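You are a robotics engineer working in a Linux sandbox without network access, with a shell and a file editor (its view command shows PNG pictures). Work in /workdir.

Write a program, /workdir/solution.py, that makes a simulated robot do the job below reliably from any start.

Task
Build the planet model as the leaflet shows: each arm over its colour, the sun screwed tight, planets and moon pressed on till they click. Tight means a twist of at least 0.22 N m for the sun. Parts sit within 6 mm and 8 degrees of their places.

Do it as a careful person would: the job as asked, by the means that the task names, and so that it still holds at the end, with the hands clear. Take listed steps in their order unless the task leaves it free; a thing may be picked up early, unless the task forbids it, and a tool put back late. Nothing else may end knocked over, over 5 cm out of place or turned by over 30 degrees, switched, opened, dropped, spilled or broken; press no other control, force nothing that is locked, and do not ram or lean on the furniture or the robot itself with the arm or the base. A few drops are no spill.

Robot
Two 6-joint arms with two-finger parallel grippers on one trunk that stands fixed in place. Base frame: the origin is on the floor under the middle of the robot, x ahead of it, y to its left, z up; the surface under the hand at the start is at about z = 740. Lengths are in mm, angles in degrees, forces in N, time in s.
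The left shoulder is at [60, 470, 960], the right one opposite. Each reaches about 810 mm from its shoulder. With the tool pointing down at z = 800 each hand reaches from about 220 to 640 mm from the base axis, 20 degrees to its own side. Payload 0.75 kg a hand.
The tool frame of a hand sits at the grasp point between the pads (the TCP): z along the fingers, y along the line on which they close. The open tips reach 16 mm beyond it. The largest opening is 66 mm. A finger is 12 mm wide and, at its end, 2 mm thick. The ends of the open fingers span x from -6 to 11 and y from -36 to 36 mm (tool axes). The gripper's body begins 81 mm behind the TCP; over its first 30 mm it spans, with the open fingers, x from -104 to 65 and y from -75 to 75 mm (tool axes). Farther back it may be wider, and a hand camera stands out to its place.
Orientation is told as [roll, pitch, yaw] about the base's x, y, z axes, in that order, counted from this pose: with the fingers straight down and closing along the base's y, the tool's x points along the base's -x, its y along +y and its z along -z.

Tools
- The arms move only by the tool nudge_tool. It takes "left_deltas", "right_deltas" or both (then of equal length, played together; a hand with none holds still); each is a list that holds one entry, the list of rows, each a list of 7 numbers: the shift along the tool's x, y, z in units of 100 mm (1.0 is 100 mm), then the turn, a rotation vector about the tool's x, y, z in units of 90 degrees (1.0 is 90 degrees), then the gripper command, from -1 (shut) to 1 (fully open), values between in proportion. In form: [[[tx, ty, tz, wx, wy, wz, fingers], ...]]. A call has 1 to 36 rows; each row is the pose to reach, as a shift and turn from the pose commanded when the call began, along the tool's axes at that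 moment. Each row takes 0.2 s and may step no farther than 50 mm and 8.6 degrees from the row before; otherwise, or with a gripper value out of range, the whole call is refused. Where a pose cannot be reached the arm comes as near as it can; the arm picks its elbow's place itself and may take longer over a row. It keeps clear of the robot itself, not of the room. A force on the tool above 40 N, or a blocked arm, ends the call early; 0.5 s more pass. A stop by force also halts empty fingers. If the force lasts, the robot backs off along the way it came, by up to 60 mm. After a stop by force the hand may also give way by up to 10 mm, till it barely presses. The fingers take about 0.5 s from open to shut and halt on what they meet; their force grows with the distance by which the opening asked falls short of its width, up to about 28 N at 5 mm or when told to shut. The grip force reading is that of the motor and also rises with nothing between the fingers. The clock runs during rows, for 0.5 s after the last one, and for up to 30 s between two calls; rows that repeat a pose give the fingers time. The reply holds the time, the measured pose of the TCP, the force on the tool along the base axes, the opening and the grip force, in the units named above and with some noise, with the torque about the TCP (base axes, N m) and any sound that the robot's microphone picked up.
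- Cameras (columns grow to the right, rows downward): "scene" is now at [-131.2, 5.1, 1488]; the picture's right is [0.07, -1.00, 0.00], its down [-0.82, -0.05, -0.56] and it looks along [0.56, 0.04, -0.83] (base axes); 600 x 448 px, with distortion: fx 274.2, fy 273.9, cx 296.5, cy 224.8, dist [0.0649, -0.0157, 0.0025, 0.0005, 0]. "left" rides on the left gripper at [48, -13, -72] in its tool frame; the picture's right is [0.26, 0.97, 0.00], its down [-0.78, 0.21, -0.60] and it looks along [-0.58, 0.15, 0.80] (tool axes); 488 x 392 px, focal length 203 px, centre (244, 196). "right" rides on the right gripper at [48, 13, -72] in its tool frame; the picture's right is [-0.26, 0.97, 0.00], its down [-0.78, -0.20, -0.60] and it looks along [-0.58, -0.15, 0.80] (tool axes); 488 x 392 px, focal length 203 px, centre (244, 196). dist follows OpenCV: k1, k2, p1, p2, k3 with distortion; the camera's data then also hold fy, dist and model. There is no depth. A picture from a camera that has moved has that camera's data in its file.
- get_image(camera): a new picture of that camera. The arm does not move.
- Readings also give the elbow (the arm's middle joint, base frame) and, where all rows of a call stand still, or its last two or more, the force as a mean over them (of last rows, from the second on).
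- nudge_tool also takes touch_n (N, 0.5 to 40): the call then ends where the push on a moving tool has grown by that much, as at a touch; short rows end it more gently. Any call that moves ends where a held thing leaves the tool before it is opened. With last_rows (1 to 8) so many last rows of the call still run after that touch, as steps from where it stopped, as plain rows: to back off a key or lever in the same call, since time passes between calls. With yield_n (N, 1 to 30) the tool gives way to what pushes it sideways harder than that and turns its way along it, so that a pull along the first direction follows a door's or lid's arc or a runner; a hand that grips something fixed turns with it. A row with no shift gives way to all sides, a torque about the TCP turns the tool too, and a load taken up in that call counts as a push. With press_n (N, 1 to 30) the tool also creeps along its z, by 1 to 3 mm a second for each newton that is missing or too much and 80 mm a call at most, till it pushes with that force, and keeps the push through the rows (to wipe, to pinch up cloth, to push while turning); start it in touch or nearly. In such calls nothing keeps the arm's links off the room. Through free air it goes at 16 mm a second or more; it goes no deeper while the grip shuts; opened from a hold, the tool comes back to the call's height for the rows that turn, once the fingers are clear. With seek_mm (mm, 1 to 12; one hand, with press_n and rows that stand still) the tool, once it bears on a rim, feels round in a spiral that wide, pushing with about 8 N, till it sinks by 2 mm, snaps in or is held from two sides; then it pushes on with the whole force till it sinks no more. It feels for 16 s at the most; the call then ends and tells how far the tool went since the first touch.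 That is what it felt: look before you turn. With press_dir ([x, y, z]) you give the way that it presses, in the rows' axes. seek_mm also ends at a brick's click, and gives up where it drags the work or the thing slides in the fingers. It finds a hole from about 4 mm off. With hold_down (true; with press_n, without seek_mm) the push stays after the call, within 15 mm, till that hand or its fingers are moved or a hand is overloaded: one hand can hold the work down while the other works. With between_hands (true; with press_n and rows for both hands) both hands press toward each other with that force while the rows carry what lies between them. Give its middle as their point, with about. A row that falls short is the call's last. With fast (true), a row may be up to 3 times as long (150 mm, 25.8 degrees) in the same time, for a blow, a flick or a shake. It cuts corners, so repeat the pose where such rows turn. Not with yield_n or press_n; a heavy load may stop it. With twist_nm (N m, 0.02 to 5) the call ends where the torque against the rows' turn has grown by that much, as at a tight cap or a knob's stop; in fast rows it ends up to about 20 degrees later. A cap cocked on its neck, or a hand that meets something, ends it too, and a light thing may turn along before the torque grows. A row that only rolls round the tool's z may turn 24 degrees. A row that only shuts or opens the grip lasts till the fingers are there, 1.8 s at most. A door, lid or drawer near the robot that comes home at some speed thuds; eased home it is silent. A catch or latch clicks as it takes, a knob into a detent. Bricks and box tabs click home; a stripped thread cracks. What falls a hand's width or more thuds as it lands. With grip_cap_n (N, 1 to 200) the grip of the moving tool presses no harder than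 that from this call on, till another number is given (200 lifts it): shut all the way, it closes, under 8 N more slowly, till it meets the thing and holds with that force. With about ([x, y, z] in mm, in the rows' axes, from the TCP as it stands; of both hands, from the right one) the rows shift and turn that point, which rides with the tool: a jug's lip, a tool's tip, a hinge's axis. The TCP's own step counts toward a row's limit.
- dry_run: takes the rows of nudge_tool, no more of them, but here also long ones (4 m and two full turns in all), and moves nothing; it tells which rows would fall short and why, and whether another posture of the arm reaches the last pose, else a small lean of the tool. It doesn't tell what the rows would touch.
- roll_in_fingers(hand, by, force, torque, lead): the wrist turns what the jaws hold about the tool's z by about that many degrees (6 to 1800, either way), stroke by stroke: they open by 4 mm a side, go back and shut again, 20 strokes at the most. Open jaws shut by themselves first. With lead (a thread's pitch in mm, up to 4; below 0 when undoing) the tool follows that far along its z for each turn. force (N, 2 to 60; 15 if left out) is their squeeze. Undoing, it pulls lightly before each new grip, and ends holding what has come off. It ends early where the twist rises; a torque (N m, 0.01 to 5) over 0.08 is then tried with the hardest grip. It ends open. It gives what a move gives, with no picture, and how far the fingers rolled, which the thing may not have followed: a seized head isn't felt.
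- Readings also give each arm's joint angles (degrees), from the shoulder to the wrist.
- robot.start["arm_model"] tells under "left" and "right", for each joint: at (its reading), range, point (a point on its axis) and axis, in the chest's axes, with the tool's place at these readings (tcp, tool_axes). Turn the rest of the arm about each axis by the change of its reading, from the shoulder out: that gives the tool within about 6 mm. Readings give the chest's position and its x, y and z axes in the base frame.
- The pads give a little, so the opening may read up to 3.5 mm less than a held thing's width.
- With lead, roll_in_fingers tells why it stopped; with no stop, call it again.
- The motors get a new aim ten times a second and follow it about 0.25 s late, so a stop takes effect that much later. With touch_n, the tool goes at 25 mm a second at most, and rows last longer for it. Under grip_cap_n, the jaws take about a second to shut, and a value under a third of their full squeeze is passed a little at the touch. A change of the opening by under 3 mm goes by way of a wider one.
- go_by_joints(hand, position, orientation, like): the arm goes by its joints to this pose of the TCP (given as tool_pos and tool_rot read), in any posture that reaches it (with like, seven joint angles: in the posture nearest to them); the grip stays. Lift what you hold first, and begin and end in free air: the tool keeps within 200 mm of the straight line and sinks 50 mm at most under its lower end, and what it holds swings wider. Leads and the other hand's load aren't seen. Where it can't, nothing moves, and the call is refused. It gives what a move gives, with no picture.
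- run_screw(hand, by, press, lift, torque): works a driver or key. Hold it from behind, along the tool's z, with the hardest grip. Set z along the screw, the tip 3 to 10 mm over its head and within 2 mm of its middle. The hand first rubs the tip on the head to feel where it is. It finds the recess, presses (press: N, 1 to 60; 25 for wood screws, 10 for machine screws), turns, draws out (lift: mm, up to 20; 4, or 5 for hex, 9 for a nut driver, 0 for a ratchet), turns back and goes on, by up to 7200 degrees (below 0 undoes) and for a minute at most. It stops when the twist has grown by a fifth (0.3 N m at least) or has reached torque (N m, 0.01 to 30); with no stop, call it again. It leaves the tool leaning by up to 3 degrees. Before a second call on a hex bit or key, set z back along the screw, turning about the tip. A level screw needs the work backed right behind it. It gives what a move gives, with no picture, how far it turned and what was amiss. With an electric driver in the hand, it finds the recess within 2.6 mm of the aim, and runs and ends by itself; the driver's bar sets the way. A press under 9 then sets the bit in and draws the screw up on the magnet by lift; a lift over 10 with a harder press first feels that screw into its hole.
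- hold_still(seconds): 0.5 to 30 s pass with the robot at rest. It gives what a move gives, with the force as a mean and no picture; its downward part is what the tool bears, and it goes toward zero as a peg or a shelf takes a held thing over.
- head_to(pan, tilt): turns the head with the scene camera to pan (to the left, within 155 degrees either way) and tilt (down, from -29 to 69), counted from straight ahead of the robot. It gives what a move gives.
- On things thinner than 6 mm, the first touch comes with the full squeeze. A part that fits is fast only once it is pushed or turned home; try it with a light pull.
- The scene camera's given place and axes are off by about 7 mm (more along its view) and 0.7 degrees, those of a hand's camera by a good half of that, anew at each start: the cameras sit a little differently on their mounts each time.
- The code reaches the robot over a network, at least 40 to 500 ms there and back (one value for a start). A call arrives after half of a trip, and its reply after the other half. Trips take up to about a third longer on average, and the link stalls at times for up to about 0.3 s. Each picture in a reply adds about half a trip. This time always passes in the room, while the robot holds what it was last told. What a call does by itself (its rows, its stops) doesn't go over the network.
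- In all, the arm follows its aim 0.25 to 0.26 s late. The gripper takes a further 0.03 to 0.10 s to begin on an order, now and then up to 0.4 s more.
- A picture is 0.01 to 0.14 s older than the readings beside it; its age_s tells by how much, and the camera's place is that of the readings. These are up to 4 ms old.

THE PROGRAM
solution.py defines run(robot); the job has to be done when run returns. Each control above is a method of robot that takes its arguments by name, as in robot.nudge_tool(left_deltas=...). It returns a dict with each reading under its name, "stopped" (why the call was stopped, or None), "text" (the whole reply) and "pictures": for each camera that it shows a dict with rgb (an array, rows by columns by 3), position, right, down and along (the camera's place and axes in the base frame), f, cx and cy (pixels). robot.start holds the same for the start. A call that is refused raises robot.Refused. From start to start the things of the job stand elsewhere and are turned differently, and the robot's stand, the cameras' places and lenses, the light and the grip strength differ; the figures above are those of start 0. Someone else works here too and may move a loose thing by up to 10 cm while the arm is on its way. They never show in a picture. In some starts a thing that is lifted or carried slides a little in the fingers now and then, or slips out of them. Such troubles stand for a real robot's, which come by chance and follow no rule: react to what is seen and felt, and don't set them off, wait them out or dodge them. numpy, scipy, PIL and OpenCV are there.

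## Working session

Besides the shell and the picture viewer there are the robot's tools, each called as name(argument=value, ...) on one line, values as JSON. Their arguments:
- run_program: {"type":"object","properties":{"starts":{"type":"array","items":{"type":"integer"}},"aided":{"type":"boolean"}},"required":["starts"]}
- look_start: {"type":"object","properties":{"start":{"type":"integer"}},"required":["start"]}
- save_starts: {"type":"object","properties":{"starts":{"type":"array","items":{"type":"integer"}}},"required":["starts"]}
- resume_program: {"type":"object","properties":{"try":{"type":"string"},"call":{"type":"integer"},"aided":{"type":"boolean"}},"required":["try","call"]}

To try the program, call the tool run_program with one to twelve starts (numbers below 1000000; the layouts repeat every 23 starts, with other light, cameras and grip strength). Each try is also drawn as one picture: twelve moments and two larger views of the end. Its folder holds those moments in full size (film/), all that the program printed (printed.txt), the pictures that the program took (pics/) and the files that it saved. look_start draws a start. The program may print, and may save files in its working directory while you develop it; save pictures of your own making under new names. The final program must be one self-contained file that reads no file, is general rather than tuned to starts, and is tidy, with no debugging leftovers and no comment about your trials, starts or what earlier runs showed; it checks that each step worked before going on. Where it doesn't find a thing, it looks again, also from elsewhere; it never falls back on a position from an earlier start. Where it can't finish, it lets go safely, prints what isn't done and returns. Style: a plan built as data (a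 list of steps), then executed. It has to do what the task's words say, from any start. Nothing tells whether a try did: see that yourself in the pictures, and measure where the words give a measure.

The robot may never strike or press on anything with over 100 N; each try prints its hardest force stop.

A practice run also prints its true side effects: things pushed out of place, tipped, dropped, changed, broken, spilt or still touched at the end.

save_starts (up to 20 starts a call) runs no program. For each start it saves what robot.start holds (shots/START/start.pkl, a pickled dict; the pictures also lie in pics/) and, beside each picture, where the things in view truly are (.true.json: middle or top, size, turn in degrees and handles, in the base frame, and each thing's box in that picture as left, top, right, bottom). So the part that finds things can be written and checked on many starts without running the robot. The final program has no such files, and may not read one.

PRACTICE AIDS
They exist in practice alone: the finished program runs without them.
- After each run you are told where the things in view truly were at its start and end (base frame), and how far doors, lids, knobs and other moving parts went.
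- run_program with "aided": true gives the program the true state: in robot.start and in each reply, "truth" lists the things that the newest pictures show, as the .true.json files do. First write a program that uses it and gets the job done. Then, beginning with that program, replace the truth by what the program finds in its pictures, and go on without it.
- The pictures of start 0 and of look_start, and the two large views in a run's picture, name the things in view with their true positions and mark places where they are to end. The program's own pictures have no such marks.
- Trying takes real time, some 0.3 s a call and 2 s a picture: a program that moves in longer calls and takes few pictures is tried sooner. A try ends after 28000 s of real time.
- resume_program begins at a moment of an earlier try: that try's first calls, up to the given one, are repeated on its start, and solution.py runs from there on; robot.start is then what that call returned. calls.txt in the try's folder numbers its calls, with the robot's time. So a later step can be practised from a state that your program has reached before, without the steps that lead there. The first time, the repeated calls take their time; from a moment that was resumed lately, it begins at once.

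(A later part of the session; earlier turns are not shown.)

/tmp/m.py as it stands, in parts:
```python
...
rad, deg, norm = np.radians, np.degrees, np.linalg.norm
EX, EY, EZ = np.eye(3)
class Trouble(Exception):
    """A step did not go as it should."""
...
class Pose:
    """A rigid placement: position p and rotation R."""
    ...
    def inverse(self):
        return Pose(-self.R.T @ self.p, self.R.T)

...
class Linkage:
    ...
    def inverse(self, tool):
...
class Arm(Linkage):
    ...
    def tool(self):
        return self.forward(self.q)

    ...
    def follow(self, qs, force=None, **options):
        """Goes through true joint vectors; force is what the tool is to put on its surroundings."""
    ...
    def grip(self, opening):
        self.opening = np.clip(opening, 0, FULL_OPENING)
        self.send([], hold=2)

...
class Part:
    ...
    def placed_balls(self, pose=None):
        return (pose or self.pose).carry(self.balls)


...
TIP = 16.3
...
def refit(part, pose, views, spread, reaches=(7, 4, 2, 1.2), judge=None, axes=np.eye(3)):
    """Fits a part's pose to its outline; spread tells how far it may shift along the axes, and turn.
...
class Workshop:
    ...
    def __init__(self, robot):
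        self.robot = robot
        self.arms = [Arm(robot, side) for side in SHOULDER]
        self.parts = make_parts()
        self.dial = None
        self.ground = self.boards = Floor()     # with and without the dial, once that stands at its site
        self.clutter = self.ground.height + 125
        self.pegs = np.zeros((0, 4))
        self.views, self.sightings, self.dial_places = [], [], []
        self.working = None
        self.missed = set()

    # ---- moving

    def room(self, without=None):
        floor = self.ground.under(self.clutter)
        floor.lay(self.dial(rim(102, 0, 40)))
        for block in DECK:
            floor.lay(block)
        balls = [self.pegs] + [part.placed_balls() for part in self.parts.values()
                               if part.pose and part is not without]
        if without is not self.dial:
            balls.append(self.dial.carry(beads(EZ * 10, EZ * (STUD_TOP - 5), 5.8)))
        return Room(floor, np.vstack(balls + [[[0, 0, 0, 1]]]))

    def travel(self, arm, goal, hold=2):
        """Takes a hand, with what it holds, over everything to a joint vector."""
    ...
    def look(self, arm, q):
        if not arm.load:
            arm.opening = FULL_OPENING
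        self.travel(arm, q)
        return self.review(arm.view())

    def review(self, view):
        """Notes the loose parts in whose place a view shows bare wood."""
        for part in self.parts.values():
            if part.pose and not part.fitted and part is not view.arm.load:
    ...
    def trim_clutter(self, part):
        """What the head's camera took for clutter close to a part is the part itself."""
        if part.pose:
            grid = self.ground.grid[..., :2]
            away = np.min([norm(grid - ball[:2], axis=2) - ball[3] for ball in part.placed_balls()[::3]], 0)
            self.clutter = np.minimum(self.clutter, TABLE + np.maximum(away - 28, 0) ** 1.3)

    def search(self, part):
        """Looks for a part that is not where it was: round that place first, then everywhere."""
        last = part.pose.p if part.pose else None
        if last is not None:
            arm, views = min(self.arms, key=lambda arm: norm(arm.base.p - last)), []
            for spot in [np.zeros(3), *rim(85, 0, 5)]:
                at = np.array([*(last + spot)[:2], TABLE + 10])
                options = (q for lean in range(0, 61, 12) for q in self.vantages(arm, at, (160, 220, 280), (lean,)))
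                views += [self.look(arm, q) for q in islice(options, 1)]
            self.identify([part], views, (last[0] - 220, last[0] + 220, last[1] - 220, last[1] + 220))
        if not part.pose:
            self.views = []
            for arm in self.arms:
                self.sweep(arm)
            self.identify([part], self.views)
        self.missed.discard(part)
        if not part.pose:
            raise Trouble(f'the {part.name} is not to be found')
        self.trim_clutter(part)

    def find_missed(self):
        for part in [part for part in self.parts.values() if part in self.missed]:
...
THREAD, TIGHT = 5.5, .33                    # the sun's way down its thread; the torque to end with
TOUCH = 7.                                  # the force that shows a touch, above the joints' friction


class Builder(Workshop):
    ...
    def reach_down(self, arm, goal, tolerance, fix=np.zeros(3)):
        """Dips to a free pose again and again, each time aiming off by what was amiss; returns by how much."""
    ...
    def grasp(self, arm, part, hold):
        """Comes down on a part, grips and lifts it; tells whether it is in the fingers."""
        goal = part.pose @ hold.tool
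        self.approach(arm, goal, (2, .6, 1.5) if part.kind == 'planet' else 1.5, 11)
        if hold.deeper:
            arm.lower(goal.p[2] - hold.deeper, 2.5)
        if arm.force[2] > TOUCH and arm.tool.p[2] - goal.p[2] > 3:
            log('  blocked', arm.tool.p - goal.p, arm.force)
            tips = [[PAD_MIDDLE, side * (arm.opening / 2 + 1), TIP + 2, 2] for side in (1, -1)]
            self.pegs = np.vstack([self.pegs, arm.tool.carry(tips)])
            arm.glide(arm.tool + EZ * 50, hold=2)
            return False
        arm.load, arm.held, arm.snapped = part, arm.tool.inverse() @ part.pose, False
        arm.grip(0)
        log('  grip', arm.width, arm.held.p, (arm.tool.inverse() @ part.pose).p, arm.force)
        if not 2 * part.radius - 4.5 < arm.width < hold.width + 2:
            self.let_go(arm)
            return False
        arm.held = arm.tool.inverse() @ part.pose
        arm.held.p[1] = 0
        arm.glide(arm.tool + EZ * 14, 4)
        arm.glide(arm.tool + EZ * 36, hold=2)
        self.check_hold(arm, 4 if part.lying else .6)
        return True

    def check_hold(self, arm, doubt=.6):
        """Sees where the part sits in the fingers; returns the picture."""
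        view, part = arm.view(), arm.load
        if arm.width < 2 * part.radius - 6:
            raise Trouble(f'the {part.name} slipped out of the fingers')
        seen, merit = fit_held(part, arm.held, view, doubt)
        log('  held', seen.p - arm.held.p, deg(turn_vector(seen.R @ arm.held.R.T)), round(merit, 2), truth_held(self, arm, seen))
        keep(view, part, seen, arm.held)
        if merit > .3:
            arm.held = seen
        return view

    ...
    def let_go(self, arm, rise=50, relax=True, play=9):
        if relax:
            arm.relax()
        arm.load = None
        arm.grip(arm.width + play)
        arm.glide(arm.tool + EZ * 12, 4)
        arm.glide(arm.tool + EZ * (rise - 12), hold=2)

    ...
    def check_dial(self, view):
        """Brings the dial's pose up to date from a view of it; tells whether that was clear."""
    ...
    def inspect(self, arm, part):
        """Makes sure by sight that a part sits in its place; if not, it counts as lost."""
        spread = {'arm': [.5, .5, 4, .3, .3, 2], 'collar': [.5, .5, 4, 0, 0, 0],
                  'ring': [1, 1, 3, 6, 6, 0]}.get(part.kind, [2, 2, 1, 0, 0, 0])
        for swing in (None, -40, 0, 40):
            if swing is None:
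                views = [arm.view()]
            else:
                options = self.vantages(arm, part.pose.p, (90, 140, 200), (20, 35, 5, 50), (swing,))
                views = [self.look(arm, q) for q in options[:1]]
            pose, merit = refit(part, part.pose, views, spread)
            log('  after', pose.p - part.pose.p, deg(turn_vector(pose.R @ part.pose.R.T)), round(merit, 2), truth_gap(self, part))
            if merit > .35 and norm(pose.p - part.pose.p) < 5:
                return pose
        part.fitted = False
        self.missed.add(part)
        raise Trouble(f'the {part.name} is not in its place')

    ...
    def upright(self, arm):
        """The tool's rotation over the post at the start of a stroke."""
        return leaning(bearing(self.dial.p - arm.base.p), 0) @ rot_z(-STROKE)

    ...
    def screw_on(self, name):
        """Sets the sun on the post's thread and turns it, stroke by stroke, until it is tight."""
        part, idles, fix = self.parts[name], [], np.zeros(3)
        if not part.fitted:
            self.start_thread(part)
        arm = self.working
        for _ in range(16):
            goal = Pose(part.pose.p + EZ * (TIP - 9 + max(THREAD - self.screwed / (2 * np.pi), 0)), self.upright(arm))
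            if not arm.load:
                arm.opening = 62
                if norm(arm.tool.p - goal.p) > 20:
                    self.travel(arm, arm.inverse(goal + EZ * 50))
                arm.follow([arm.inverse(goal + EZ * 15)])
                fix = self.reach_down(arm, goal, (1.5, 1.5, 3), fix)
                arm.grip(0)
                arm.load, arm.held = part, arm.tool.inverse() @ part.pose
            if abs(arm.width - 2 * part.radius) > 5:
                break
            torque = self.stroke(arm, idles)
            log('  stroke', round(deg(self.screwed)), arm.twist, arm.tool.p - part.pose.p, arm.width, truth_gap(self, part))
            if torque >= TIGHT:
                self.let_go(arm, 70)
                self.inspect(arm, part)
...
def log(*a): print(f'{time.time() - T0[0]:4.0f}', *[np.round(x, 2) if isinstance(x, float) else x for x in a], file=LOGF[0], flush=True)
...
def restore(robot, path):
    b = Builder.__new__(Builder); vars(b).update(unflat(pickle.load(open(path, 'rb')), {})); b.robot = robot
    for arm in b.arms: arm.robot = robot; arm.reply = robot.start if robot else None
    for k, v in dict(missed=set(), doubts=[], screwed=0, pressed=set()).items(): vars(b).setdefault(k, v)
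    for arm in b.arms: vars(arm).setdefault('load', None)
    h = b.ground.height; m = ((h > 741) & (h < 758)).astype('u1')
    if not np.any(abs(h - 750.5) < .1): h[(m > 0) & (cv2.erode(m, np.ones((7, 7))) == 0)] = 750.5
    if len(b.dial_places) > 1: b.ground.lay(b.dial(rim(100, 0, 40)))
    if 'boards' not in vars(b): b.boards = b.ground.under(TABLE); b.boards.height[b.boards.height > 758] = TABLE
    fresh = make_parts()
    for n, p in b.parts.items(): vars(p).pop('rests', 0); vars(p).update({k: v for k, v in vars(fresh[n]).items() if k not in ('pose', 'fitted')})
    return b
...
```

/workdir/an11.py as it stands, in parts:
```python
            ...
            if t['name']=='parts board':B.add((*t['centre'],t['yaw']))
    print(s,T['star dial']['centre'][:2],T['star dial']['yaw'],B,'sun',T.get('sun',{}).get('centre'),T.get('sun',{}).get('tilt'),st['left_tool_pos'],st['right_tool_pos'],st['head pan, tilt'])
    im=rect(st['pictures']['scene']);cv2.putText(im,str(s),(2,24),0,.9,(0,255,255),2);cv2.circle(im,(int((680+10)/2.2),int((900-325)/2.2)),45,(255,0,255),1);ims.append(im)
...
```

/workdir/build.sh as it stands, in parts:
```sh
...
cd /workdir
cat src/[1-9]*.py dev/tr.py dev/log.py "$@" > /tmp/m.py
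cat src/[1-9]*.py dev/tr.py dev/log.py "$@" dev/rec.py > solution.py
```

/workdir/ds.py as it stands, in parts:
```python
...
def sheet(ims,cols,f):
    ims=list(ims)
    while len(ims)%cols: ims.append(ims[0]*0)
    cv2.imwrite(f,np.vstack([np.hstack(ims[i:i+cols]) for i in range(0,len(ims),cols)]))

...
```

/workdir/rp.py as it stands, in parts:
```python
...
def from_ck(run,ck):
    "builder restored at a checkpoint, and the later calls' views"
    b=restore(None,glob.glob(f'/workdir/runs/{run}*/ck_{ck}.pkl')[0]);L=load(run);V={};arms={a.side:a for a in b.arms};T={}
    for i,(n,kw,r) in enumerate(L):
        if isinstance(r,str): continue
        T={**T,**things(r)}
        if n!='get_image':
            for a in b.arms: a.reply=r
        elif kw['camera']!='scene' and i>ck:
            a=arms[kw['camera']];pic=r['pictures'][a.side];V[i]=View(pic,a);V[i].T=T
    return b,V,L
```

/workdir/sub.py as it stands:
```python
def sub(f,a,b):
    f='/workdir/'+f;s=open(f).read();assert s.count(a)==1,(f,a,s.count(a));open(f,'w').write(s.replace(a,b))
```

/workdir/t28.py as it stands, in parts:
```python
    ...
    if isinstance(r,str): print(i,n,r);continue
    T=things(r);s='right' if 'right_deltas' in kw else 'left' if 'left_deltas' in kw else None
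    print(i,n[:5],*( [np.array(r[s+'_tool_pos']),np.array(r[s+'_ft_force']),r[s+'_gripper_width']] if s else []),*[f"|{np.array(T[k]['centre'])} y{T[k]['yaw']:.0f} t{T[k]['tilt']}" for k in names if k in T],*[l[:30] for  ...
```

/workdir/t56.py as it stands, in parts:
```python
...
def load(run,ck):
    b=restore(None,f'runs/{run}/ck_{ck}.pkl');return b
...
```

```bash
cd /workdir; python3 - <<'E'
from sub import sub
B='src/80_build.py';S='src/70_shop.py'
sub(B, """        if not 2 * part.radius - 4.5 < arm.width < hold.width + 2:
            self.let_go(arm)
""", """        if not 2 * part.radius - 4.5 < arm.width < hold.width + 2 or self.mixed_up(part, arm.width):
            self.let_go(arm)
""")
sub(B, """    def check_hold(self, arm, doubt=.6):
""", """    def mixed_up(self, part, width):
        \"\"\"Whether the grip shows that moon and grey planet were taken for each other; if so, swaps them.\"\"\"
        moon, grey = self.parts['white moon'], self.parts['grey planet']
        gripped = grey if width + PAD_GIVE > moon.radius + grey.radius else moon
        if part not in (moon, grey) or part is gripped or gripped.fitted:
            return False
        log('  mixed up', part.name, width)
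        moon.pose, grey.pose = grey.pose, moon.pose
        return True

    def check_hold(self, arm, doubt=.6):
""")
sub(B, """TOUCH = 7.                                  # the force that shows a touch, above the joints' friction
""", """TOUCH = 7.                                  # the force that shows a touch, above the joints' friction
PAD_GIVE = 1.7                              # by how much the opening reads less than a held ball's width
""")
sub(B, """                views = [self.look(arm, q) for q in options[:1]]
            pose, merit = refit(part, part.pose, views, spread)
""", """                views = [self.look(arm, q) for q in options[:1]]
                for view in views:
                    self.check_dial(view)
            pose, merit = refit(part, part.pose, views, spread)
""")
sub(B, """        \"\"\"Sets the sun on the post's thread and turns it, stroke by stroke, until it is tight.\"\"\"
        part, idles, fix = self.parts[name], [], np.zeros(3)
""", """        \"\"\"Sets the sun on the post's thread and turns it, stroke by stroke, until it is tight.

        A stroke may draw the dial along a little, so that is looked at before each new grip.
        \"\"\"
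        def goal():
            return Pose(part.pose.p + EZ * (TIP - 9 + max(THREAD - self.screwed / (2 * np.pi), 0)), self.upright(arm))

        part, idles, fix = self.parts[name], [], np.zeros(3)
""")
sub(B, """            goal = Pose(part.pose.p + EZ * (TIP - 9 + max(THREAD - self.screwed / (2 * np.pi), 0)), self.upright(arm))
            if not arm.load:
                arm.opening = 62
                if norm(arm.tool.p - goal.p) > 20:
                    self.travel(arm, arm.inverse(goal + EZ * 50))
                arm.follow([arm.inverse(goal + EZ * 15)])
                fix = self.reach_down(arm, goal, (1.5, 1.5, 3), fix)
""", """            if not arm.load:
                arm.opening = 62
                if norm(arm.tool.p - goal().p) > 20:
                    self.travel(arm, arm.inverse(goal() + EZ * 50))
                arm.follow([arm.inverse(goal() + EZ * 15)], hold=2)
                self.check_dial(arm.view())
                fix = self.reach_down(arm, goal(), (1.5, 1.5, 3), fix)
""")
sub(S, """        self.missed = set()
""", """        self.missed = set()
        self.shadows = {}                       # balls where lost parts were last seen, and may be still
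""")
sub(S, """        balls = [self.pegs] + [part.placed_balls() for part in self.parts.values()
                               if part.pose and part is not without]
""", """        balls = [self.pegs, *self.shadows.values()]
        balls += [part.placed_balls() for part in self.parts.values() if part.pose and part is not without]
""")
sub(S, """        last = part.pose.p if part.pose else None
        if last is not None:
            arm, views = min(self.arms, key=lambda arm: norm(arm.base.p - last)), []
""", """        if part.pose:
            last, self.shadows[part] = part.pose.p, part.placed_balls()
            arm, views = min(self.arms, key=lambda arm: norm(arm.base.p - last)), []
""")
sub(S, """            raise Trouble(f'the {part.name} is not to be found')
        self.trim_clutter(part)
""", """            raise Trouble(f'the {part.name} is not to be found')
        self.shadows.pop(part, None)
        self.trim_clutter(part)
""")
sub('dev/log.py', "dict(missed=set(), doubts=[],", "dict(shadows={}, missed=set(), doubts=[],")
E
grep -n "def flat" -A12 dev/log.py | head -20; ./build.sh; python3 dev/lint.py /tmp/m.py | grep -v "unused local"; cat sim.py | head -80
```

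```text
29:def flat(o, seen):
30-    if isinstance(o, (Pose, Part, Floor, View, Linkage)):
31-        if id(o) not in seen:
32-            seen[id(o)] = 0
33-            d = {k: flat(v, seen) for k, v in vars(o).items() if k not in ('robot', 'reply', 'free', 'grid', 'rests')}
34-            return ('OBJ', type(o).__name__, id(o), d)
35-        return ('REF', id(o))
36-    if isinstance(o, set): return ('SET', [flat(x, seen) for x in o])
37-    if isinstance(o, (list, tuple)): return type(o)(flat(x, seen) for x in o)
38-    if isinstance(o, dict): return {k: flat(v, seen) for k, v in o.items()}
39-    return o
40-def unflat(o, seen):
41-    if isinstance(o, tuple) and len(o) and isinstance(o[0], str) and o[0] == 'SET': return {unflat(x, seen) for x in o[1]}
unused globals ['_', 'heard', 'restore', 'run', 'truth_now']
unused methods []
# runs the plan on an ideal stand-in with perfect sight, to test the planning
import sys,time,pickle,json,glob,io,contextlib;sys.path[:0]=['/tmp','dev'];import m;from m import *;from fake import Fake
m.Arm.lead=lambda s,q:np.zeros((2,6))
m.examine=lambda part,guess,*a:(guess,.9);m.refit=lambda part,pose,*a:(pose,.9);m.fit_held=lambda part,held,*a:(held,.9)
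m.find_pin=lambda v,top,r:(top,.5);m.Builder.check_dial=lambda s,v:True;m.Workshop.review=lambda s,v:v
m.Workshop.sight_dial=lambda *a:None;m.Workshop.recalibrate=lambda s:None
class Ideal(Fake):
    n=0
    def rep(s):
        r=Fake.rep(s)
        for a in s.b.arms:
            p=a.load;w=max(a.opening,(2*max(p.radius,*(x[:,0].max() for x in p.solids[1:])) if p and p.kind=='planet' else 2*p.radius if p else 50.6 if s.b.parts['sun'].fitted and norm(a.tool.p-s.b.parts['sun'].pose.p)<16 else 10 if norm((a.tool.p-s.b.dial.p)[:2])<20 else 0))
            r[a.side+'_gripper_width']=w;r[a.side+'_torque']=[0,0,.5*(s.b.screwed>rad(1700))]
            if p and p.kind=='planet' and s.rng.random()<.15: r['heard']='snap'
            if not p and a.opening==0 and a is s.b.working and s.rng.random()<.2: r['heard']='snap'
        return r
m.Arm.give=lambda s,q,f:0
def setup(run,seed=0,lie=0.):
    d=glob.glob(f'runs/*start{run}')[-1] if isinstance(run,int) else 'runs/'+run;ck=min(glob.glob(d+'/ck_*.pkl'),key=lambda f:int(f.split('_')[-1][:-4]))
    R=Ideal(m,0);b=restore(R,ck);R.b=b;rng=R.rng=np.random.default_rng(seed+100*int(d.split('start')[1]));b.arms=[Arm(R,s) for s in SHOULDER];b.working=None
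    for n,p in b.parts.items():
        if p.kind=='planet' and p.pose and (p.lying and seed or rng.random()<lie and b.ground(p.pose.p)==740):
            Q=p.rests[0];h=-p.bottom(Pose(R=Q));p.pose=Pose([*p.pose.p[:2],b.ground(p.pose.p)+h],rot_z(rng.uniform(0,7))@Q)
    for a in b.arms: a.follow([PARKED[a.side]]);a.view()
    return R,b
if __name__=='__main__':
    for layout in eval(sys.argv[1]):
      for seed in eval(sys.argv[2]):
        R,b=setup(layout,seed,float(sys.argv[3]));out=io.StringIO();t=time.time();m.LOGF[0]=None;m.checkpoint=lambda *a:None
        lying={n:(p.pose.p.round().tolist(),round(deg(p.pose.yaw))) for n,p in b.parts.items() if p.pose and p.lying}
        with contextlib.redirect_stdout(out): m.run(R,b,1)
        L=out.getvalue().split('\n');open(f'v/sim_{layout}_{seed}.txt','w').write(out.getvalue())
        print(layout,seed,f'{time.time()-t:.0f}s robot {R.t:.0f}s picks',sum(' plan ' in l for l in L),'maxcost',max(float(re.search(r'(left|right) (\S+)',l)[2]) for l in L if ' plan ' in l),lying,sorted({l[:70] for l in L if l.startswith('While')}),L[-2][:60],flush=True)
```

```bash
cd /workdir; sed -i 's/self\.shadows\[part\]/self.shadows[part.name]/; s/self\.shadows\.pop(part, None)/self.shadows.pop(part.name, None)/' src/70_shop.py; ./build.sh; rm -rf /tmp/src_042; cp -r src /tmp/src_042; timeout 500 python3 sim.py "[233]" "range(0,1)" 0.0
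```

```text
233 0 13s robot 805s picks 14 maxcost 6.6 {'orange planet': ([641.0, 4.0, 758.0], -7), 'white moon': ([576.0, -395.0, 747.0], -3)} ['While trying to press on the orange planet: the orange planet is out o'] Not done: press on the orange planet; press on the red plane
```

run_program(starts=[233,237,239,240,241,242,243,244])

```text
start 233: the program ran to its end; ended at 1754 s after 925 calls; force stops 0; side effects: none; picture: runs/042_start233/film.png
truly, at the start (base frame, mm): star dial middle [450.0, 23.0, 802.0], turned 69.0 degrees; yellow arm middle [513.0, 370.0, 799.0], turned 0.0 degrees; orange arm middle [323.0, 332.0, 785.0], turned -56.0 degrees; red arm middle [486.0, 330.0, 791.0], turned 0.0 degrees; blue arm middle [531.0, 198.0, 786.0], turned -174.0 degrees; green arm middle [376.0, 517.0, 772.0], turned 83.0 degrees; grey arm middle [694.0, 310.0, 768.0], turned 52.0 degrees; planet ring middle [520.0, -250.0, 757.0], turned -90.0 degrees; brass collar middle [678.0, 193.0, 747.0], turned 102.0 degrees; yellow planet middle [340.0, -218.0, 761.0], turned -80.0 degrees; orange planet middle [642.0, 5.0, 758.0], turned -61.0 degrees; red planet middle [612.0, -186.0, 758.0], turned -111.0 degrees; blue planet middle [607.0, -234.0, 760.0], turned 74.0 degrees; white moon middle [581.0, -292.0, 756.0], turned -137.0 degrees; green planet middle [458.0, -232.0, 760.0], turned -93.0 degrees; sun middle [475.0, -390.0, 773.0], turned 149.0 degrees
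truly, at the end (base frame, mm): star dial middle [329.0, -5.0, 802.0], turned 69.0 degrees; yellow arm middle [281.0, 55.0, 821.0], turned 129.0 degrees; orange arm middle [368.0, -54.0, 825.0], turned -51.0 degrees; red arm middle [279.0, -13.0, 837.0], turned -171.0 degrees; blue arm middle [382.0, 2.0, 844.0], turned 8.0 degrees; green arm middle [340.0, 23.0, 848.0], turned 68.0 degrees; grey arm middle [320.0, -26.0, 855.0], turned -112.0 degrees; planet ring middle [229.0, 119.0, 894.0], turned -16.0 degrees; brass collar middle [329.0, -5.0, 847.0], turned -18.0 degrees; yellow planet middle [229.0, 119.0, 888.0], turned -91.0 degrees; orange planet middle [411.0, -107.0, 888.0], turned 159.0 degrees; red planet middle [225.0, -22.0, 888.0], turned -31.0 degrees; blue planet middle [412.0, 7.0, 888.0], turned 52.0 degrees; green planet middle [354.0, 56.0, 888.0], turned -115.0 degrees; grey planet middle [310.0, -51.0, 887.0], turned 42.0 degrees; sun middle [329.0, -5.0, 887.0], turned -35.0 degrees
While trying to put on the blue arm: the blue arm slipped out of the fingers.
While trying to press on the yellow planet: the right arm stopped early (stopped in row 14 (right hand): the held thing left the tool; the commanded pose is now the measured one).
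The planet model is built.

start 237: the program ran to its end; ended at 1609 s after 871 calls; force stops 0; side effects: none; picture: runs/042_start237/film.png
truly, at the start (base frame, mm): star dial middle [525.0, -70.0, 802.0], turned -90.0 degrees; yellow arm middle [513.0, 270.0, 799.0], turned 0.0 degrees; orange arm middle [498.0, 150.0, 791.0], turned 0.0 degrees; red arm middle [388.0, 385.0, 785.0], turned -121.0 degrees; blue arm middle [381.0, 78.0, 780.0], turned -20.0 degrees; green arm middle [231.0, 141.0, 772.0], turned -132.0 degrees; grey arm middle [458.0, 190.0, 774.0], turned 0.0 degrees; planet ring middle [520.0, -350.0, 757.0], turned -90.0 degrees; brass collar middle [583.0, 98.0, 753.0], turned -38.0 degrees; yellow planet middle [639.0, -203.0, 761.0], turned 180.0 degrees; orange planet middle [372.0, -53.0, 764.0], turned 76.0 degrees; red planet middle [485.0, -268.0, 758.0], turned -15.0 degrees; blue planet middle [327.0, -199.0, 754.0], turned -128.0 degrees; white moon middle [335.0, -469.0, 750.0], turned 76.0 degrees; green planet middle [459.0, -369.0, 760.0], turned -113.0 degrees; grey planet middle [622.0, -353.0, 757.0], turned 29.0 degrees
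truly, at the end (base frame, mm): star dial middle [325.0, -25.0, 802.0], turned -92.0 degrees; yellow arm middle [391.0, -65.0, 821.0], turned -32.0 degrees; orange arm middle [272.0, 8.0, 825.0], turned 148.0 degrees; red arm middle [370.0, -1.0, 837.0], turned 28.0 degrees; blue arm middle [278.0, -50.0, 844.0], turned -152.0 degrees; green arm middle [324.0, -55.0, 848.0], turned -93.0 degrees; grey arm middle [326.0, -2.0, 855.0], turned 87.0 degrees; planet ring middle [462.0, -109.0, 894.0], turned -91.0 degrees; brass collar middle [325.0, -25.0, 847.0], turned -71.0 degrees; yellow planet middle [461.0, -109.0, 888.0], turned 177.0 degrees; orange planet middle [214.0, 43.0, 888.0], turned 132.0 degrees; red planet middle [418.0, 26.0, 888.0], turned 57.0 degrees; blue planet middle [251.0, -64.0, 888.0], turned -146.0 degrees; white moon middle [227.0, -77.0, 888.0], turned 148.0 degrees; green planet middle [322.0, -91.0, 888.0], turned -27.0 degrees; grey planet middle [328.0, 25.0, 887.0], turned 86.0 degrees
While trying to find the dial and the parts: the dial has moved while it was looked at.
The planet model is built.

start 239: the program ran to its end; ended at 1580 s after 928 calls; force stops 0; side effects: none; picture: runs/042_start239/film.png
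truly, at the start (base frame, mm): star dial middle [535.0, 11.0, 802.0], turned -77.0 degrees; yellow arm middle [513.0, 370.0, 799.0], turned 0.0 degrees; orange arm middle [498.0, 250.0, 791.0], turned 0.0 degrees; red arm middle [352.0, 289.0, 785.0], turned 135.0 degrees; blue arm middle [696.0, 365.0, 780.0], turned 74.0 degrees; green arm middle [385.0, 524.0, 772.0], turned 94.0 degrees; grey arm middle [575.0, 199.0, 774.0], turned -5.0 degrees; planet ring middle [520.0, -250.0, 757.0], turned -90.0 degrees; brass collar middle [529.0, 416.0, 753.0], turned -134.0 degrees; yellow planet middle [351.0, -149.0, 761.0], turned -169.0 degrees; orange planet middle [372.0, -53.0, 764.0], turned -133.0 degrees; red planet middle [614.0, -172.0, 758.0], turned -27.0 degrees; blue planet middle [362.0, 93.0, 754.0], turned 127.0 degrees; white moon middle [486.0, -342.0, 756.0], turned 87.0 degrees; green planet middle [456.0, -171.0, 760.0], turned -171.0 degrees; grey planet middle [434.0, -213.0, 757.0], turned -24.0 degrees
truly, at the end (base frame, mm): star dial middle [328.0, -4.0, 802.0], turned -76.0 degrees; yellow arm middle [402.0, -25.0, 821.0], turned -16.0 degrees; orange arm middle [267.0, 14.0, 825.0], turned 164.0 degrees; red arm middle [364.0, 31.0, 837.0], turned 44.0 degrees; blue arm middle [289.0, -40.0, 844.0], turned -137.0 degrees; green arm middle [335.0, -33.0, 848.0], turned -77.0 degrees; grey arm middle [323.0, 18.0, 855.0], turned 103.0 degrees; planet ring middle [481.0, -48.0, 894.0], turned -45.0 degrees; brass collar middle [328.0, -3.0, 847.0], turned -119.0 degrees; yellow planet middle [481.0, -48.0, 888.0], turned -168.0 degrees; orange planet middle [203.0, 33.0, 888.0], turned -122.0 degrees; red planet middle [404.0,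 70.0, 888.0], turned 16.0 degrees; blue planet middle [266.0, -61.0, 888.0], turned 49.0 degrees; white moon middle [247.0, -80.0, 888.0], turned 130.0 degrees; green planet middle [343.0, -68.0, 888.0], turned 154.0 degrees; grey planet middle [317.0, 45.0, 887.0], turned -26.0 degrees
The planet model is built.

start 240: the program ran to its end; ended at 1815 s after 968 calls; force stops 0; side effects: none; picture: runs/042_start240/film.png
truly, at the start (base frame, mm): star dial middle [536.0, -50.0, 802.0], turned -83.0 degrees; yellow arm middle [513.0, 270.0, 799.0], turned 0.0 degrees; orange arm middle [362.0, -44.0, 785.0], turned -83.0 degrees; red arm middle [486.0, 230.0, 791.0], turned 0.0 degrees; blue arm middle [695.0, 297.0, 780.0], turned 57.0 degrees; green arm middle [447.0, 172.0, 778.0], turned -156.0 degrees; grey arm middle [379.0, 367.0, 768.0], turned 113.0 degrees; planet ring middle [520.0, -350.0, 757.0], turned -90.0 degrees; brass collar middle [614.0, 324.0, 753.0], turned -162.0 degrees; yellow planet middle [479.0, -552.0, 761.0], turned -113.0 degrees; orange planet middle [278.0, -465.0, 759.0], turned 102.0 degrees; red planet middle [445.0, -384.0, 758.0], turned -172.0 degrees; blue planet middle [675.0, -223.0, 754.0], turned -112.0 degrees; white moon middle [509.0, -203.0, 746.0], turned -163.0 degrees; green planet middle [287.0, -384.0, 754.0], turned 58.0 degrees; grey planet middle [568.0, -191.0, 751.0], turned 115.0 degrees
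truly, at the end (base frame, mm): star dial middle [323.0, -19.0, 802.0], turned -83.0 degrees; yellow arm middle [394.0, -49.0, 821.0], turned -23.0 degrees; orange arm middle [265.0, 5.0, 825.0], turned 157.0 degrees; red arm middle [363.0, 11.0, 837.0], turned 37.0 degrees; blue arm middle [280.0, -51.0, 844.0], turned -144.0 degrees; green arm middle [326.0, -49.0, 848.0], turned -84.0 degrees; grey arm middle [321.0, 3.0, 855.0], turned 96.0 degrees; planet ring middle [470.0, -81.0, 894.0], turned -91.0 degrees; brass collar middle [323.0, -19.0, 847.0], turned 125.0 degrees; yellow planet middle [470.0, -81.0, 888.0], turned -91.0 degrees; orange planet middle [203.0, 31.0, 888.0], turned 82.0 degrees; red planet middle [407.0, 45.0, 888.0], turned 149.0 degrees; blue planet middle [255.0, -69.0, 888.0], turned -107.0 degrees; white moon middle [233.0, -85.0, 888.0], turned -13.0 degrees; green planet middle [330.0, -85.0, 888.0], turned 49.0 degrees; grey planet middle [318.0, 31.0, 887.0], turned -179.0 degrees
While trying to screw the sun tight: the sun does not go on.
The planet model is built.

start 241: the program ran to its end; ended at 748 s after 430 calls; force stops 0; side effects: none; picture: runs/042_start241/film.png
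truly, at the start (base frame, mm): star dial middle [543.0, 40.0, 802.0], turned -84.0 degrees; yellow arm middle [513.0, 370.0, 799.0], turned 0.0 degrees; orange arm middle [349.0, -20.0, 785.0], turned -92.0 degrees; red arm middle [486.0, 330.0, 791.0], turned 0.0 degrees; blue arm middle [353.0, 229.0, 780.0], turned 112.0 degrees; green arm middle [359.0, 377.0, 772.0], turned 143.0 degrees; grey arm middle [515.0, 219.0, 774.0], turned 135.0 degrees; planet ring middle [520.0, -250.0, 757.0], turned -90.0 degrees; brass collar middle [686.0, 335.0, 747.0], turned -178.0 degrees; yellow planet middle [589.0, -405.0, 755.0], turned 46.0 degrees; orange planet middle [406.0, -430.0, 764.0], turned 164.0 degrees; red planet middle [465.0, -96.0, 752.0], turned 15.0 degrees; blue planet middle [438.0, -291.0, 760.0], turned -53.0 degrees; white moon middle [676.0, -104.0, 750.0], turned 27.0 degrees; green planet middle [293.0, -195.0, 754.0], turned -131.0 degrees; grey planet middle [520.0, -163.0, 757.0], turned 87.0 degrees
truly, at the end (base frame, mm): star dial middle [330.0, 9.0, 802.0], turned -84.0 degrees; yellow arm middle [402.0, -23.0, 819.0], turned -24.0 degrees; orange arm middle [272.0, 35.0, 824.0], turned 156.0 degrees; red arm middle [372.0, 40.0, 836.0], turned 36.0 degrees; blue arm middle [279.0, -21.0, 877.0], turned -143.0 degrees; green arm middle [359.0, 377.0, 772.0], turned 143.0 degrees; grey arm middle [515.0, 217.0, 774.0], turned 136.0 degrees; planet ring middle [520.0, -250.0, 757.0], turned -90.0 degrees; brass collar middle [686.0, 335.0, 747.0], turned -178.0 degrees; yellow planet middle [589.0, -405.0, 755.0], turned 46.0 degrees; orange planet middle [406.0, -430.0, 764.0], turned 164.0 degrees; red planet middle [465.0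, -96.0, 752.0], turned 15.0 degrees; blue planet middle [438.0, -291.0, 760.0], turned -53.0 degrees; white moon middle [676.0, -104.0, 750.0], turned 27.0 degrees; green planet middle [293.0, -195.0, 754.0], turned -131.0 degrees; grey planet middle [520.0, -163.0, 757.0], turned 87.0 degrees
While trying to put on the blue arm: the left arm stopped early (stopped in row 6 (left hand): the held thing left the tool; the commanded pose is now the measured one).
While trying to put on the blue arm: the blue arm is not in its place.
While trying to put on the blue arm: the blue arm is not to be found.
While trying to put on the blue arm: the blue arm is not to be found.
While trying to put on the blue arm: the blue arm is not to be found.
Not done: put on the blue arm; put on the green arm; put on the grey arm; put on the brass collar; screw the sun tight; press on the green planet; press on the grey planet; press on the white moon; press on the blue planet; press on the yellow planet; press on the orange planet; press on the red planet; lay the ring on the yellow planet; see that the green planet is still on; see that the grey planet is still on; see that the white moon is still on; see that the blue planet is still on; see that the orange planet is still on; see that the red planet is still on; see that the ring is still on.

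start 242: the program ran to its end; ended at 1421 s after 800 calls; force stops 0; side effects: none; picture: runs/042_start242/film.png
truly, at the start (base frame, mm): star dial middle [518.0, 23.0, 802.0], turned -173.0 degrees; yellow arm middle [528.0, 369.0, 799.0], turned 2.0 degrees; orange arm middle [300.0, 376.0, 785.0], turned 93.0 degrees; red arm middle [502.0, 328.0, 791.0], turned 2.0 degrees; blue arm middle [321.0, 149.0, 780.0], turned -95.0 degrees; green arm middle [517.0, 260.0, 778.0], turned 100.0 degrees; grey arm middle [600.0, 255.0, 774.0], turned -63.0 degrees; planet ring middle [520.0, -250.0, 757.0], turned -90.0 degrees; brass collar middle [357.0, 244.0, 747.0], turned -80.0 degrees; yellow planet middle [419.0, -386.0, 761.0], turned 137.0 degrees; orange planet middle [612.0, -388.0, 764.0], turned -70.0 degrees; red planet middle [352.0, -9.0, 752.0], turned -113.0 degrees; blue planet middle [627.0, -304.0, 760.0], turned -161.0 degrees; white moon middle [438.0, -160.0, 756.0], turned -45.0 degrees; green planet middle [387.0, -165.0, 754.0], turned -117.0 degrees; grey planet middle [279.0, -338.0, 751.0], turned 142.0 degrees
truly, at the end (base frame, mm): star dial middle [320.0, 6.0, 802.0], turned -175.0 degrees; yellow arm middle [288.0, -64.0, 821.0], turned -115.0 degrees; orange arm middle [346.0, 63.0, 825.0], turned 65.0 degrees; red arm middle [349.0, -36.0, 837.0], turned -55.0 degrees; blue arm middle [290.0, 50.0, 844.0], turned 125.0 degrees; green arm middle [290.0, 3.0, 848.0], turned -176.0 degrees; grey arm middle [343.0, 7.0, 855.0], turned 4.0 degrees; planet ring middle [253.0, -140.0, 894.0], turned -76.0 degrees; brass collar middle [320.0, 6.0, 847.0], turned -125.0 degrees; yellow planet middle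 [253.0, -139.0, 888.0], turned 96.0 degrees; orange planet middle [375.0, 124.0, 888.0], turned 69.0 degrees; red planet middle [381.0, -81.0, 888.0], turned -155.0 degrees; blue planet middle [272.0, 75.0, 888.0], turned -52.0 degrees; white moon middle [257.0, 98.0, 888.0], turned -71.0 degrees; green planet middle [254.0, 1.0, 888.0], turned -69.0 degrees; sun middle [320.0, 6.0, 887.0], turned 45.0 degrees
The planet model is built.

start 243: the program ran to its end; ended at 1452 s after 818 calls; force stops 0; side effects: none; picture: runs/042_start243/film.png
truly, at the start (base frame, mm): star dial middle [529.0, -6.0, 802.0], turned -90.0 degrees; yellow arm middle [513.0, 370.0, 799.0], turned 0.0 degrees; orange arm middle [498.0, 250.0, 791.0], turned 0.0 degrees; red arm middle [486.0, 330.0, 791.0], turned 0.0 degrees; blue arm middle [353.0, 309.0, 780.0], turned -81.0 degrees; green arm middle [466.0, 410.0, 778.0], turned 0.0 degrees; grey arm middle [339.0, 45.0, 768.0], turned 163.0 degrees; planet ring middle [520.0, -250.0, 757.0], turned -90.0 degrees; brass collar middle [622.0, 267.0, 753.0], turned 168.0 degrees; yellow planet middle [560.0, -389.0, 761.0], turned -4.0 degrees; orange planet middle [308.0, -185.0, 764.0], turned -37.0 degrees; red planet middle [476.0, -161.0, 758.0], turned 20.0 degrees; blue planet middle [515.0, -311.0, 760.0], turned -16.0 degrees; white moon middle [337.0, -258.0, 750.0], turned 22.0 degrees; green planet middle [644.0, -448.0, 749.0], turned -35.0 degrees; sun middle [595.0, -275.0, 779.0], turned -17.0 degrees
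truly, at the end (base frame, mm): star dial middle [345.0, -12.0, 802.0], turned -90.0 degrees; yellow arm middle [412.0, -51.0, 821.0], turned -30.0 degrees; orange arm middle [291.0, 19.0, 825.0], turned 150.0 degrees; red arm middle [389.0, 13.0, 837.0], turned 30.0 degrees; blue arm middle [299.0, -38.0, 844.0], turned -151.0 degrees; green arm middle [345.0, -42.0, 848.0], turned -91.0 degrees; grey arm middle [346.0, 11.0, 855.0], turned 89.0 degrees; planet ring middle [483.0, -92.0, 894.0], turned -75.0 degrees; brass collar middle [346.0, -11.0, 847.0], turned 64.0 degrees; yellow planet middle [483.0, -92.0, 888.0], turned 55.0 degrees; orange planet middle [232.0, 53.0, 888.0], turned 8.0 degrees; red planet middle [437.0, 41.0, 888.0], turned -71.0 degrees; blue planet middle [272.0, -53.0, 888.0], turned -91.0 degrees; white moon middle [248.0, -66.0, 888.0], turned -24.0 degrees; green planet middle [344.0, -78.0, 888.0], turned -146.0 degrees; grey planet middle [346.0, 38.0, 887.0], turned 65.0 degrees
The planet model is built.

start 244: the program ran to its end; ended at 1755 s after 961 calls; force stops 0; side effects: none; picture: runs/042_start244/film.png
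truly, at the start (base frame, mm): star dial middle [568.0, 3.0, 802.0], turned -177.0 degrees; yellow arm middle [513.0, 370.0, 799.0], turned 0.0 degrees; orange arm middle [305.0, 180.0, 785.0], turned -99.0 degrees; red arm middle [486.0, 330.0, 791.0], turned 0.0 degrees; blue arm middle [488.0, 210.0, 786.0], turned 0.0 degrees; green arm middle [707.0, 315.0, 772.0], turned -66.0 degrees; grey arm middle [374.0, 452.0, 768.0], turned 63.0 degrees; planet ring middle [520.0, -250.0, 757.0], turned -90.0 degrees; brass collar middle [593.0, 324.0, 753.0], turned -124.0 degrees; yellow planet middle [408.0, -135.0, 767.0], turned 22.0 degrees; orange planet middle [411.0, 32.0, 764.0], turned -89.0 degrees; red planet middle [389.0, -232.0, 752.0], turned 135.0 degrees; blue planet middle [598.0, -410.0, 754.0], turned 130.0 degrees; white moon middle [480.0, -325.0, 756.0], turned -166.0 degrees; green planet middle [413.0, -445.0, 754.0], turned -109.0 degrees; grey planet middle [344.0, -304.0, 751.0], turned -55.0 degrees
truly, at the end (base frame, mm): star dial middle [328.0, 5.0, 802.0], turned -178.0 degrees; yellow arm middle [293.0, -64.0, 821.0], turned -117.0 degrees; orange arm middle [357.0, 61.0, 825.0], turned 63.0 degrees; red arm middle [355.0, -38.0, 837.0], turned -57.0 degrees; blue arm middle [300.0, 50.0, 844.0], turned 122.0 degrees; green arm middle [298.0, 4.0, 848.0], turned -179.0 degrees; grey arm middle [351.0, 5.0, 855.0], turned 1.0 degrees; planet ring middle [255.0, -138.0, 894.0], turned -91.0 degrees; brass collar middle [328.0, 5.0, 847.0], turned -139.0 degrees; yellow planet middle [255.0, -137.0, 888.0], turned 24.0 degrees; orange planet middle [388.0, 121.0, 888.0], turned 123.0 degrees; red planet middle [385.0, -84.0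, 888.0], turned -161.0 degrees; blue planet middle [284.0, 76.0, 888.0], turned -139.0 degrees; white moon middle [269.0, 99.0, 888.0], turned -74.0 degrees; green planet middle [262.0, 3.0, 888.0], turned -63.0 degrees; grey planet middle [378.0, 6.0, 887.0], turned -128.0 degrees
While trying to press on the red planet: the red planet does not go on.
The planet model is built.
```

```bash
cd /workdir; awk '/CHECKPOINT step 5/{f=1} f' runs/042_start241/log.txt | cut -c1-190 | head -70; grep -n "get_image" runs/042_start241/calls.txt | awk -F: '{print $2}' | awk '$1>225 && $1<300{printf "%s ",$1}'; echo; grep -h "mixed" runs/042*/log.txt; grep -c . runs/042_start241/calls.txt
```

```text
 644 CHECKPOINT step 5 call 235
 644 plan blue arm left 2.6 [-43.  34. 102.  -0.  44.  55.] [-59.  44.  66.  -0.  69. -65.] lean 0
 652   seen [-0.6  0.5 -0.3] [112.3   0. ] 0.9 
 654    dip [ 0.2 -0.  -0.8]
 655    dip [-1.   0.3 -0.1]
 656   grip 20.9 [ 3.5 -0.4 19.4] [ 3.5 -0.2 19.2] [1.5 0.4 5.8]
 661 TROUBLE the left arm stopped early (stopped in row 6 (left hand): the held thing left the tool; the commanded pose is now the measured one) call 245 
 672 missed blue arm 
 675 missed blue arm 
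 677 missed blue arm 
 679 missed blue arm 
 681 missed blue arm 
 683 missed blue arm 
 684 found blue arm [361.9 173.5 753.5] [106.3  89.5] 0.79 
 687 plan blue arm left 14.2 [ -68.   36.  117.   75.   50. -149.] [-32.  55.  70. -29.  87. -36.] lean 41
 697   seen [ 1.3  0.1 -1.4] [106.8  89.5] 0.8 
 699    dip [-3.2  2.7  0.5]
 701    dip [-0.7 -0.3  0.3]
 702   grip 21.0 [-4.3  0.3 21.6] [-4.5  0.8 21.5] [-1.6  4.5  2.4]
 707   held [-0.2 -0.6 -0. ] [2.5 2.  0.2] 0.41 
 715   held [-0.6 -0.2 -0.3] [ 0.   0.5 -0.4] 0.49 
 719    dip [-2.   2.4  2.3]
 721    dip [-1.2  0.2 -1.3]
 722      lower 7.63 [-5.1  3.9  6. ] False
 724      lower 7.2 [-5.2  4.4  8.3] False
 724   down [2.  0.1 4.7] [ 0.7 -0.9 -0.6] [-5.2  4.4  8.3]
 727 plan blue arm left 2.6 [-45.  36.  97.  -0.  46.  60.] [-59.  44.  66.  -0.  69. -65.] lean 0
 734   seen [-0.3  0.1  0.2] [102.9   0. ] 0.81 
 735    dip [ 3.6 -0.   1.5]
 737    dip [ 0.9 -0.3  0.1]
 738   grip 21.0 [ 1.3  0.3 19.2] [ 1.2  0.2 19. ] [ 1.8 -0.2  6.8]
 743   held [-0.  -0.2  0. ] [ 0.  -0.6  0.2] 0.77 
 749   held [-0.2  0.  -0.1] [-0.  -1.1  0.2] 0.68 
 749   dial 80 [-0.4 -0.1  0. ] 0.05
 752    dip [-1.2  2.1  4.5]
 756    dip [ 0.3 -0.1 -0.6]
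 757      lower 11.02 [ 0.6 -1.8  1.8] False
 758      lower 6.85 [ 2.2 -2.1  1.1] False
 761      lower 5.81 [0.1 0.9 0.6] False
 763      lower 4.72 [-0.1 -1.3  2.3] False
 764      lower 1.94 [ 1.9 -2.7  2. ] False
 766      lower -3.46 [ 3.4 -5.8  2.2] False
 766    peck [0. 0.] [ -0.6  -0.1 -13.5] [ 3.4 -5.8  2.2] False 
 769   seat [ 1.   0.3 -0.6] [ 1.2 -4.3 17. ] 21.0
 776   after [ 0.3 -0.1  4.6] [-0.   0.   2.5] 0.32 
 780   dial 77 [0.3 0.2 0. ] 0.08
 780   after [-0.  -0.   1.1] [ 0.  -0.   0.1] 0.07 
 783   dial 94 [ 0.1 -0.1  0. ] -0.06
 783   after [0.2 0.1 2.9] [-0.   0.   0.8] 0.08 
 785   dial 89 [-0.2  0.2  0. ] -0.03
 785   after [ 0.1 -0.3  1.5] [-0.   0.   5.5] 0.06 
 785 TROUBLE the blue arm is not in its place call 316 
 841 TROUBLE the blue arm is not to be found call 361 
 894 TROUBLE the blue arm is not to be found call 395 
 939 TROUBLE the blue arm is not to be found call 429 
 942 real 942 {'nudge_tool': 623, 'head_to': 2, 'get_image': 134} calls 430
235 237 240 252 254 256 258 260 262 264 267 273 275 285 288 294 296 
430
```

View /workdir/runs/042_start241/film.png

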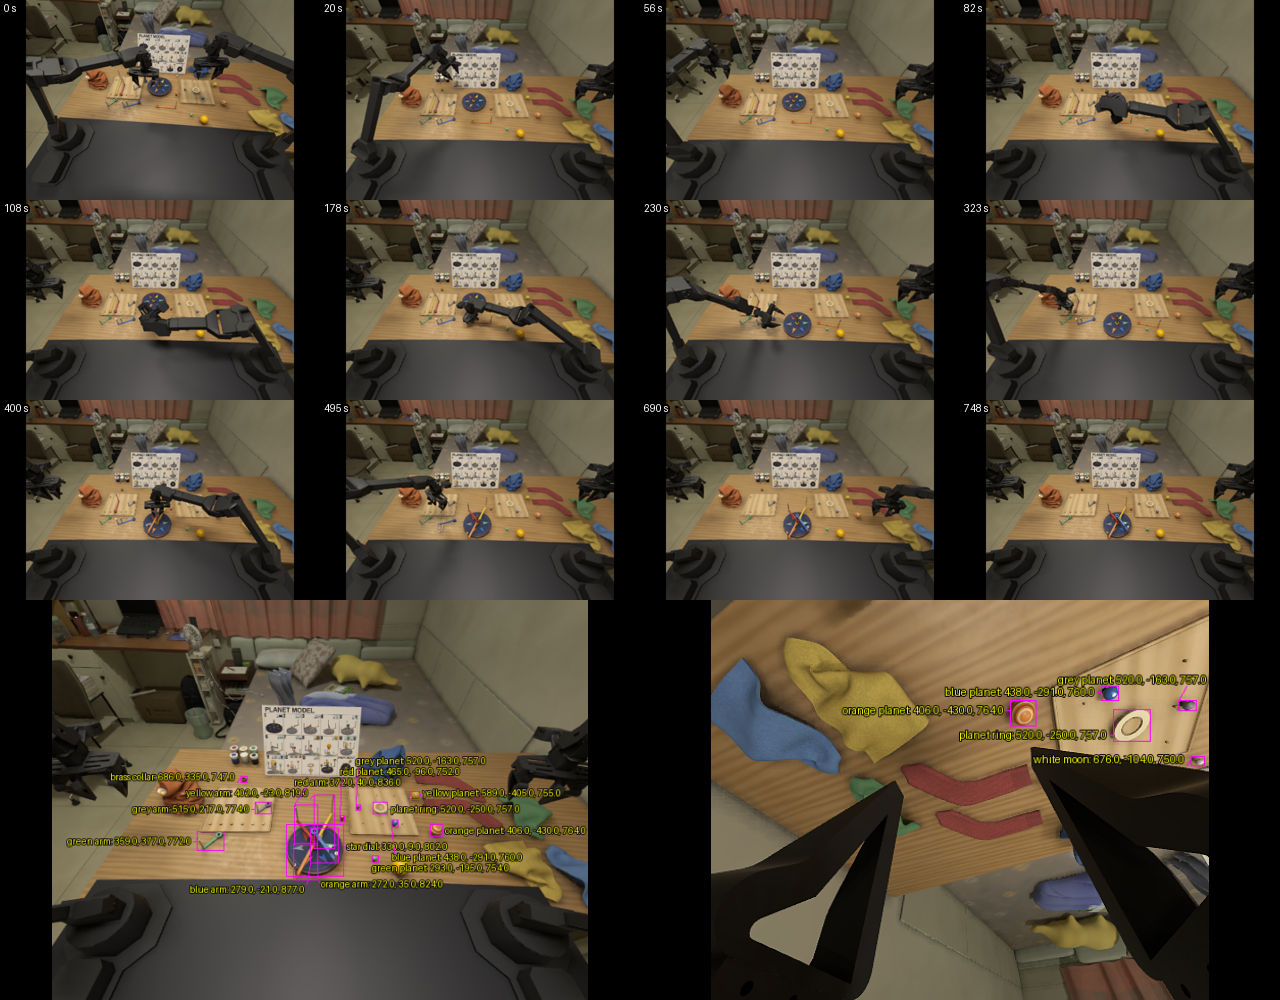

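```bash
cd /workdir; grep "get_image" runs/042_start241/calls.txt | awk '$1>290 && $1<320{printf "%s ",$1}'; echo; python3 - <<'E'
from rp import *
L=load('042_start241')
ids=[i for i in range(290,318) if L[i][0]=='get_image'];print(ids)
for i in range(296,316):
    n,kw,r=L[i]
    if n=='nudge_tool': print(i,len(kw['left_deltas'][0]),r['left_tool_pos'],r['left_tool_rot'],r['left_ft_force'],r['left_torque'],r['left_gripper_width'],r['left_grasp_force'],r.get('heard'))
ims=[]
for i in ids[-6:]:
    for c,p in L[i][2]['pictures'].items():
        im=cv2.resize(p['rgb'][...,::-1],(732,588),interpolation=cv2.INTER_CUBIC);cv2.putText(im,f'{i} {c}',(4,16),0,.6,(255,255,255),2);ims.append(im)
sheet(ims,2,'v/a.png')
E
```

```text
294 296 310 312 314 316 318 
[294, 296, 310, 312, 314, 316]
297 9 [331.5, 13.7, 878.0] [-0.9, 7.0, 5.6] [0.9, -2.0, 2.5] [0.09, 0.08, 0.04] 21.0 32.8 None
298 9 [330.2, 11.4, 877.1] [-0.7, 6.9, 5.7] [2.1, -1.3, 2.0] [0.09, 0.14, 0.0] 21.0 33.0 None
299 4 [330.4, 11.7, 873.5] [-0.8, 6.8, 5.4] [0.6, -1.8, 1.8] [0.1, 0.1, 0.04] 21.0 32.9 None
300 4 [330.5, 11.7, 869.2] [-0.9, 6.3, 5.2] [2.2, -2.1, 1.1] [0.12, 0.06, 0.03] 21.0 33.1 None
301 4 [330.4, 11.7, 868.1] [-0.8, 6.1, 5.2] [0.1, 0.9, 0.6] [-0.03, 0.0, 0.0] 21.0 33.7 None
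302 4 [330.4, 11.5, 866.9] [-0.6, 5.8, 5.0] [-0.1, -1.3, 2.3] [0.06, 0.05, 0.04] 21.0 33.1 None
303 4 [330.1, 11.8, 864.1] [-0.6, 5.7, 5.0] [1.9, -2.7, 2.0] [0.06, 0.1, -0.01] 21.0 32.7 None
304 4 [329.9, 11.7, 858.5] [-0.6, 5.0, 4.6] [3.4, -5.8, 2.2] [0.07, 0.01, 0.02] 21.0 33.0 None
305 8 [331.4, 11.7, 825.4] [-1.2, 6.6, 6.1] [1.2, -4.3, 17.0] [0.19, -0.03, -0.08] 21.0 33.3 None
306 1 [331.1, 11.7, 825.5] [-1.0, 6.1, 6.0] [-0.3, -2.2, 5.6] [-0.09, 0.02, -0.01] 21.0 33.1 None
307 2 [332.7, 12.9, 825.3] [-0.9, 6.0, 6.1] [1.0, -3.4, 0.4] [0.08, 0.09, 0.02] 29.9 0.0 None
308 4 [333.3, 15.8, 830.7] [0.1, 5.7, 5.9] [0.9, -0.2, -3.7] [-0.16, -0.03, 0.04] 30.0 0.4 None
309 9 [331.6, 18.0, 904.4] [1.0, 5.9, 4.8] [-0.8, -0.5, -2.6] [-0.11, -0.06, 0.01] 30.2 0.0 None
311 19 [337.0, 25.1, 896.2] [-2.6, -22.4, -97.4] [0.7, -0.7, 2.1] [0.1, 0.07, -0.05] 66.0 0.1 None
313 7 [325.5, 26.6, 891.2] [-2.8, -19.1, -57.6] [4.4, -6.1, -1.6] [0.12, 0.08, 0.02] 66.0 0.0 None
315 8 [340.0, 10.0, 892.8] [-2.3, -1.8, -19.2] [-4.6, 8.1, -1.4] [-0.13, -0.05, 0.0] 66.0 0.1 None
```

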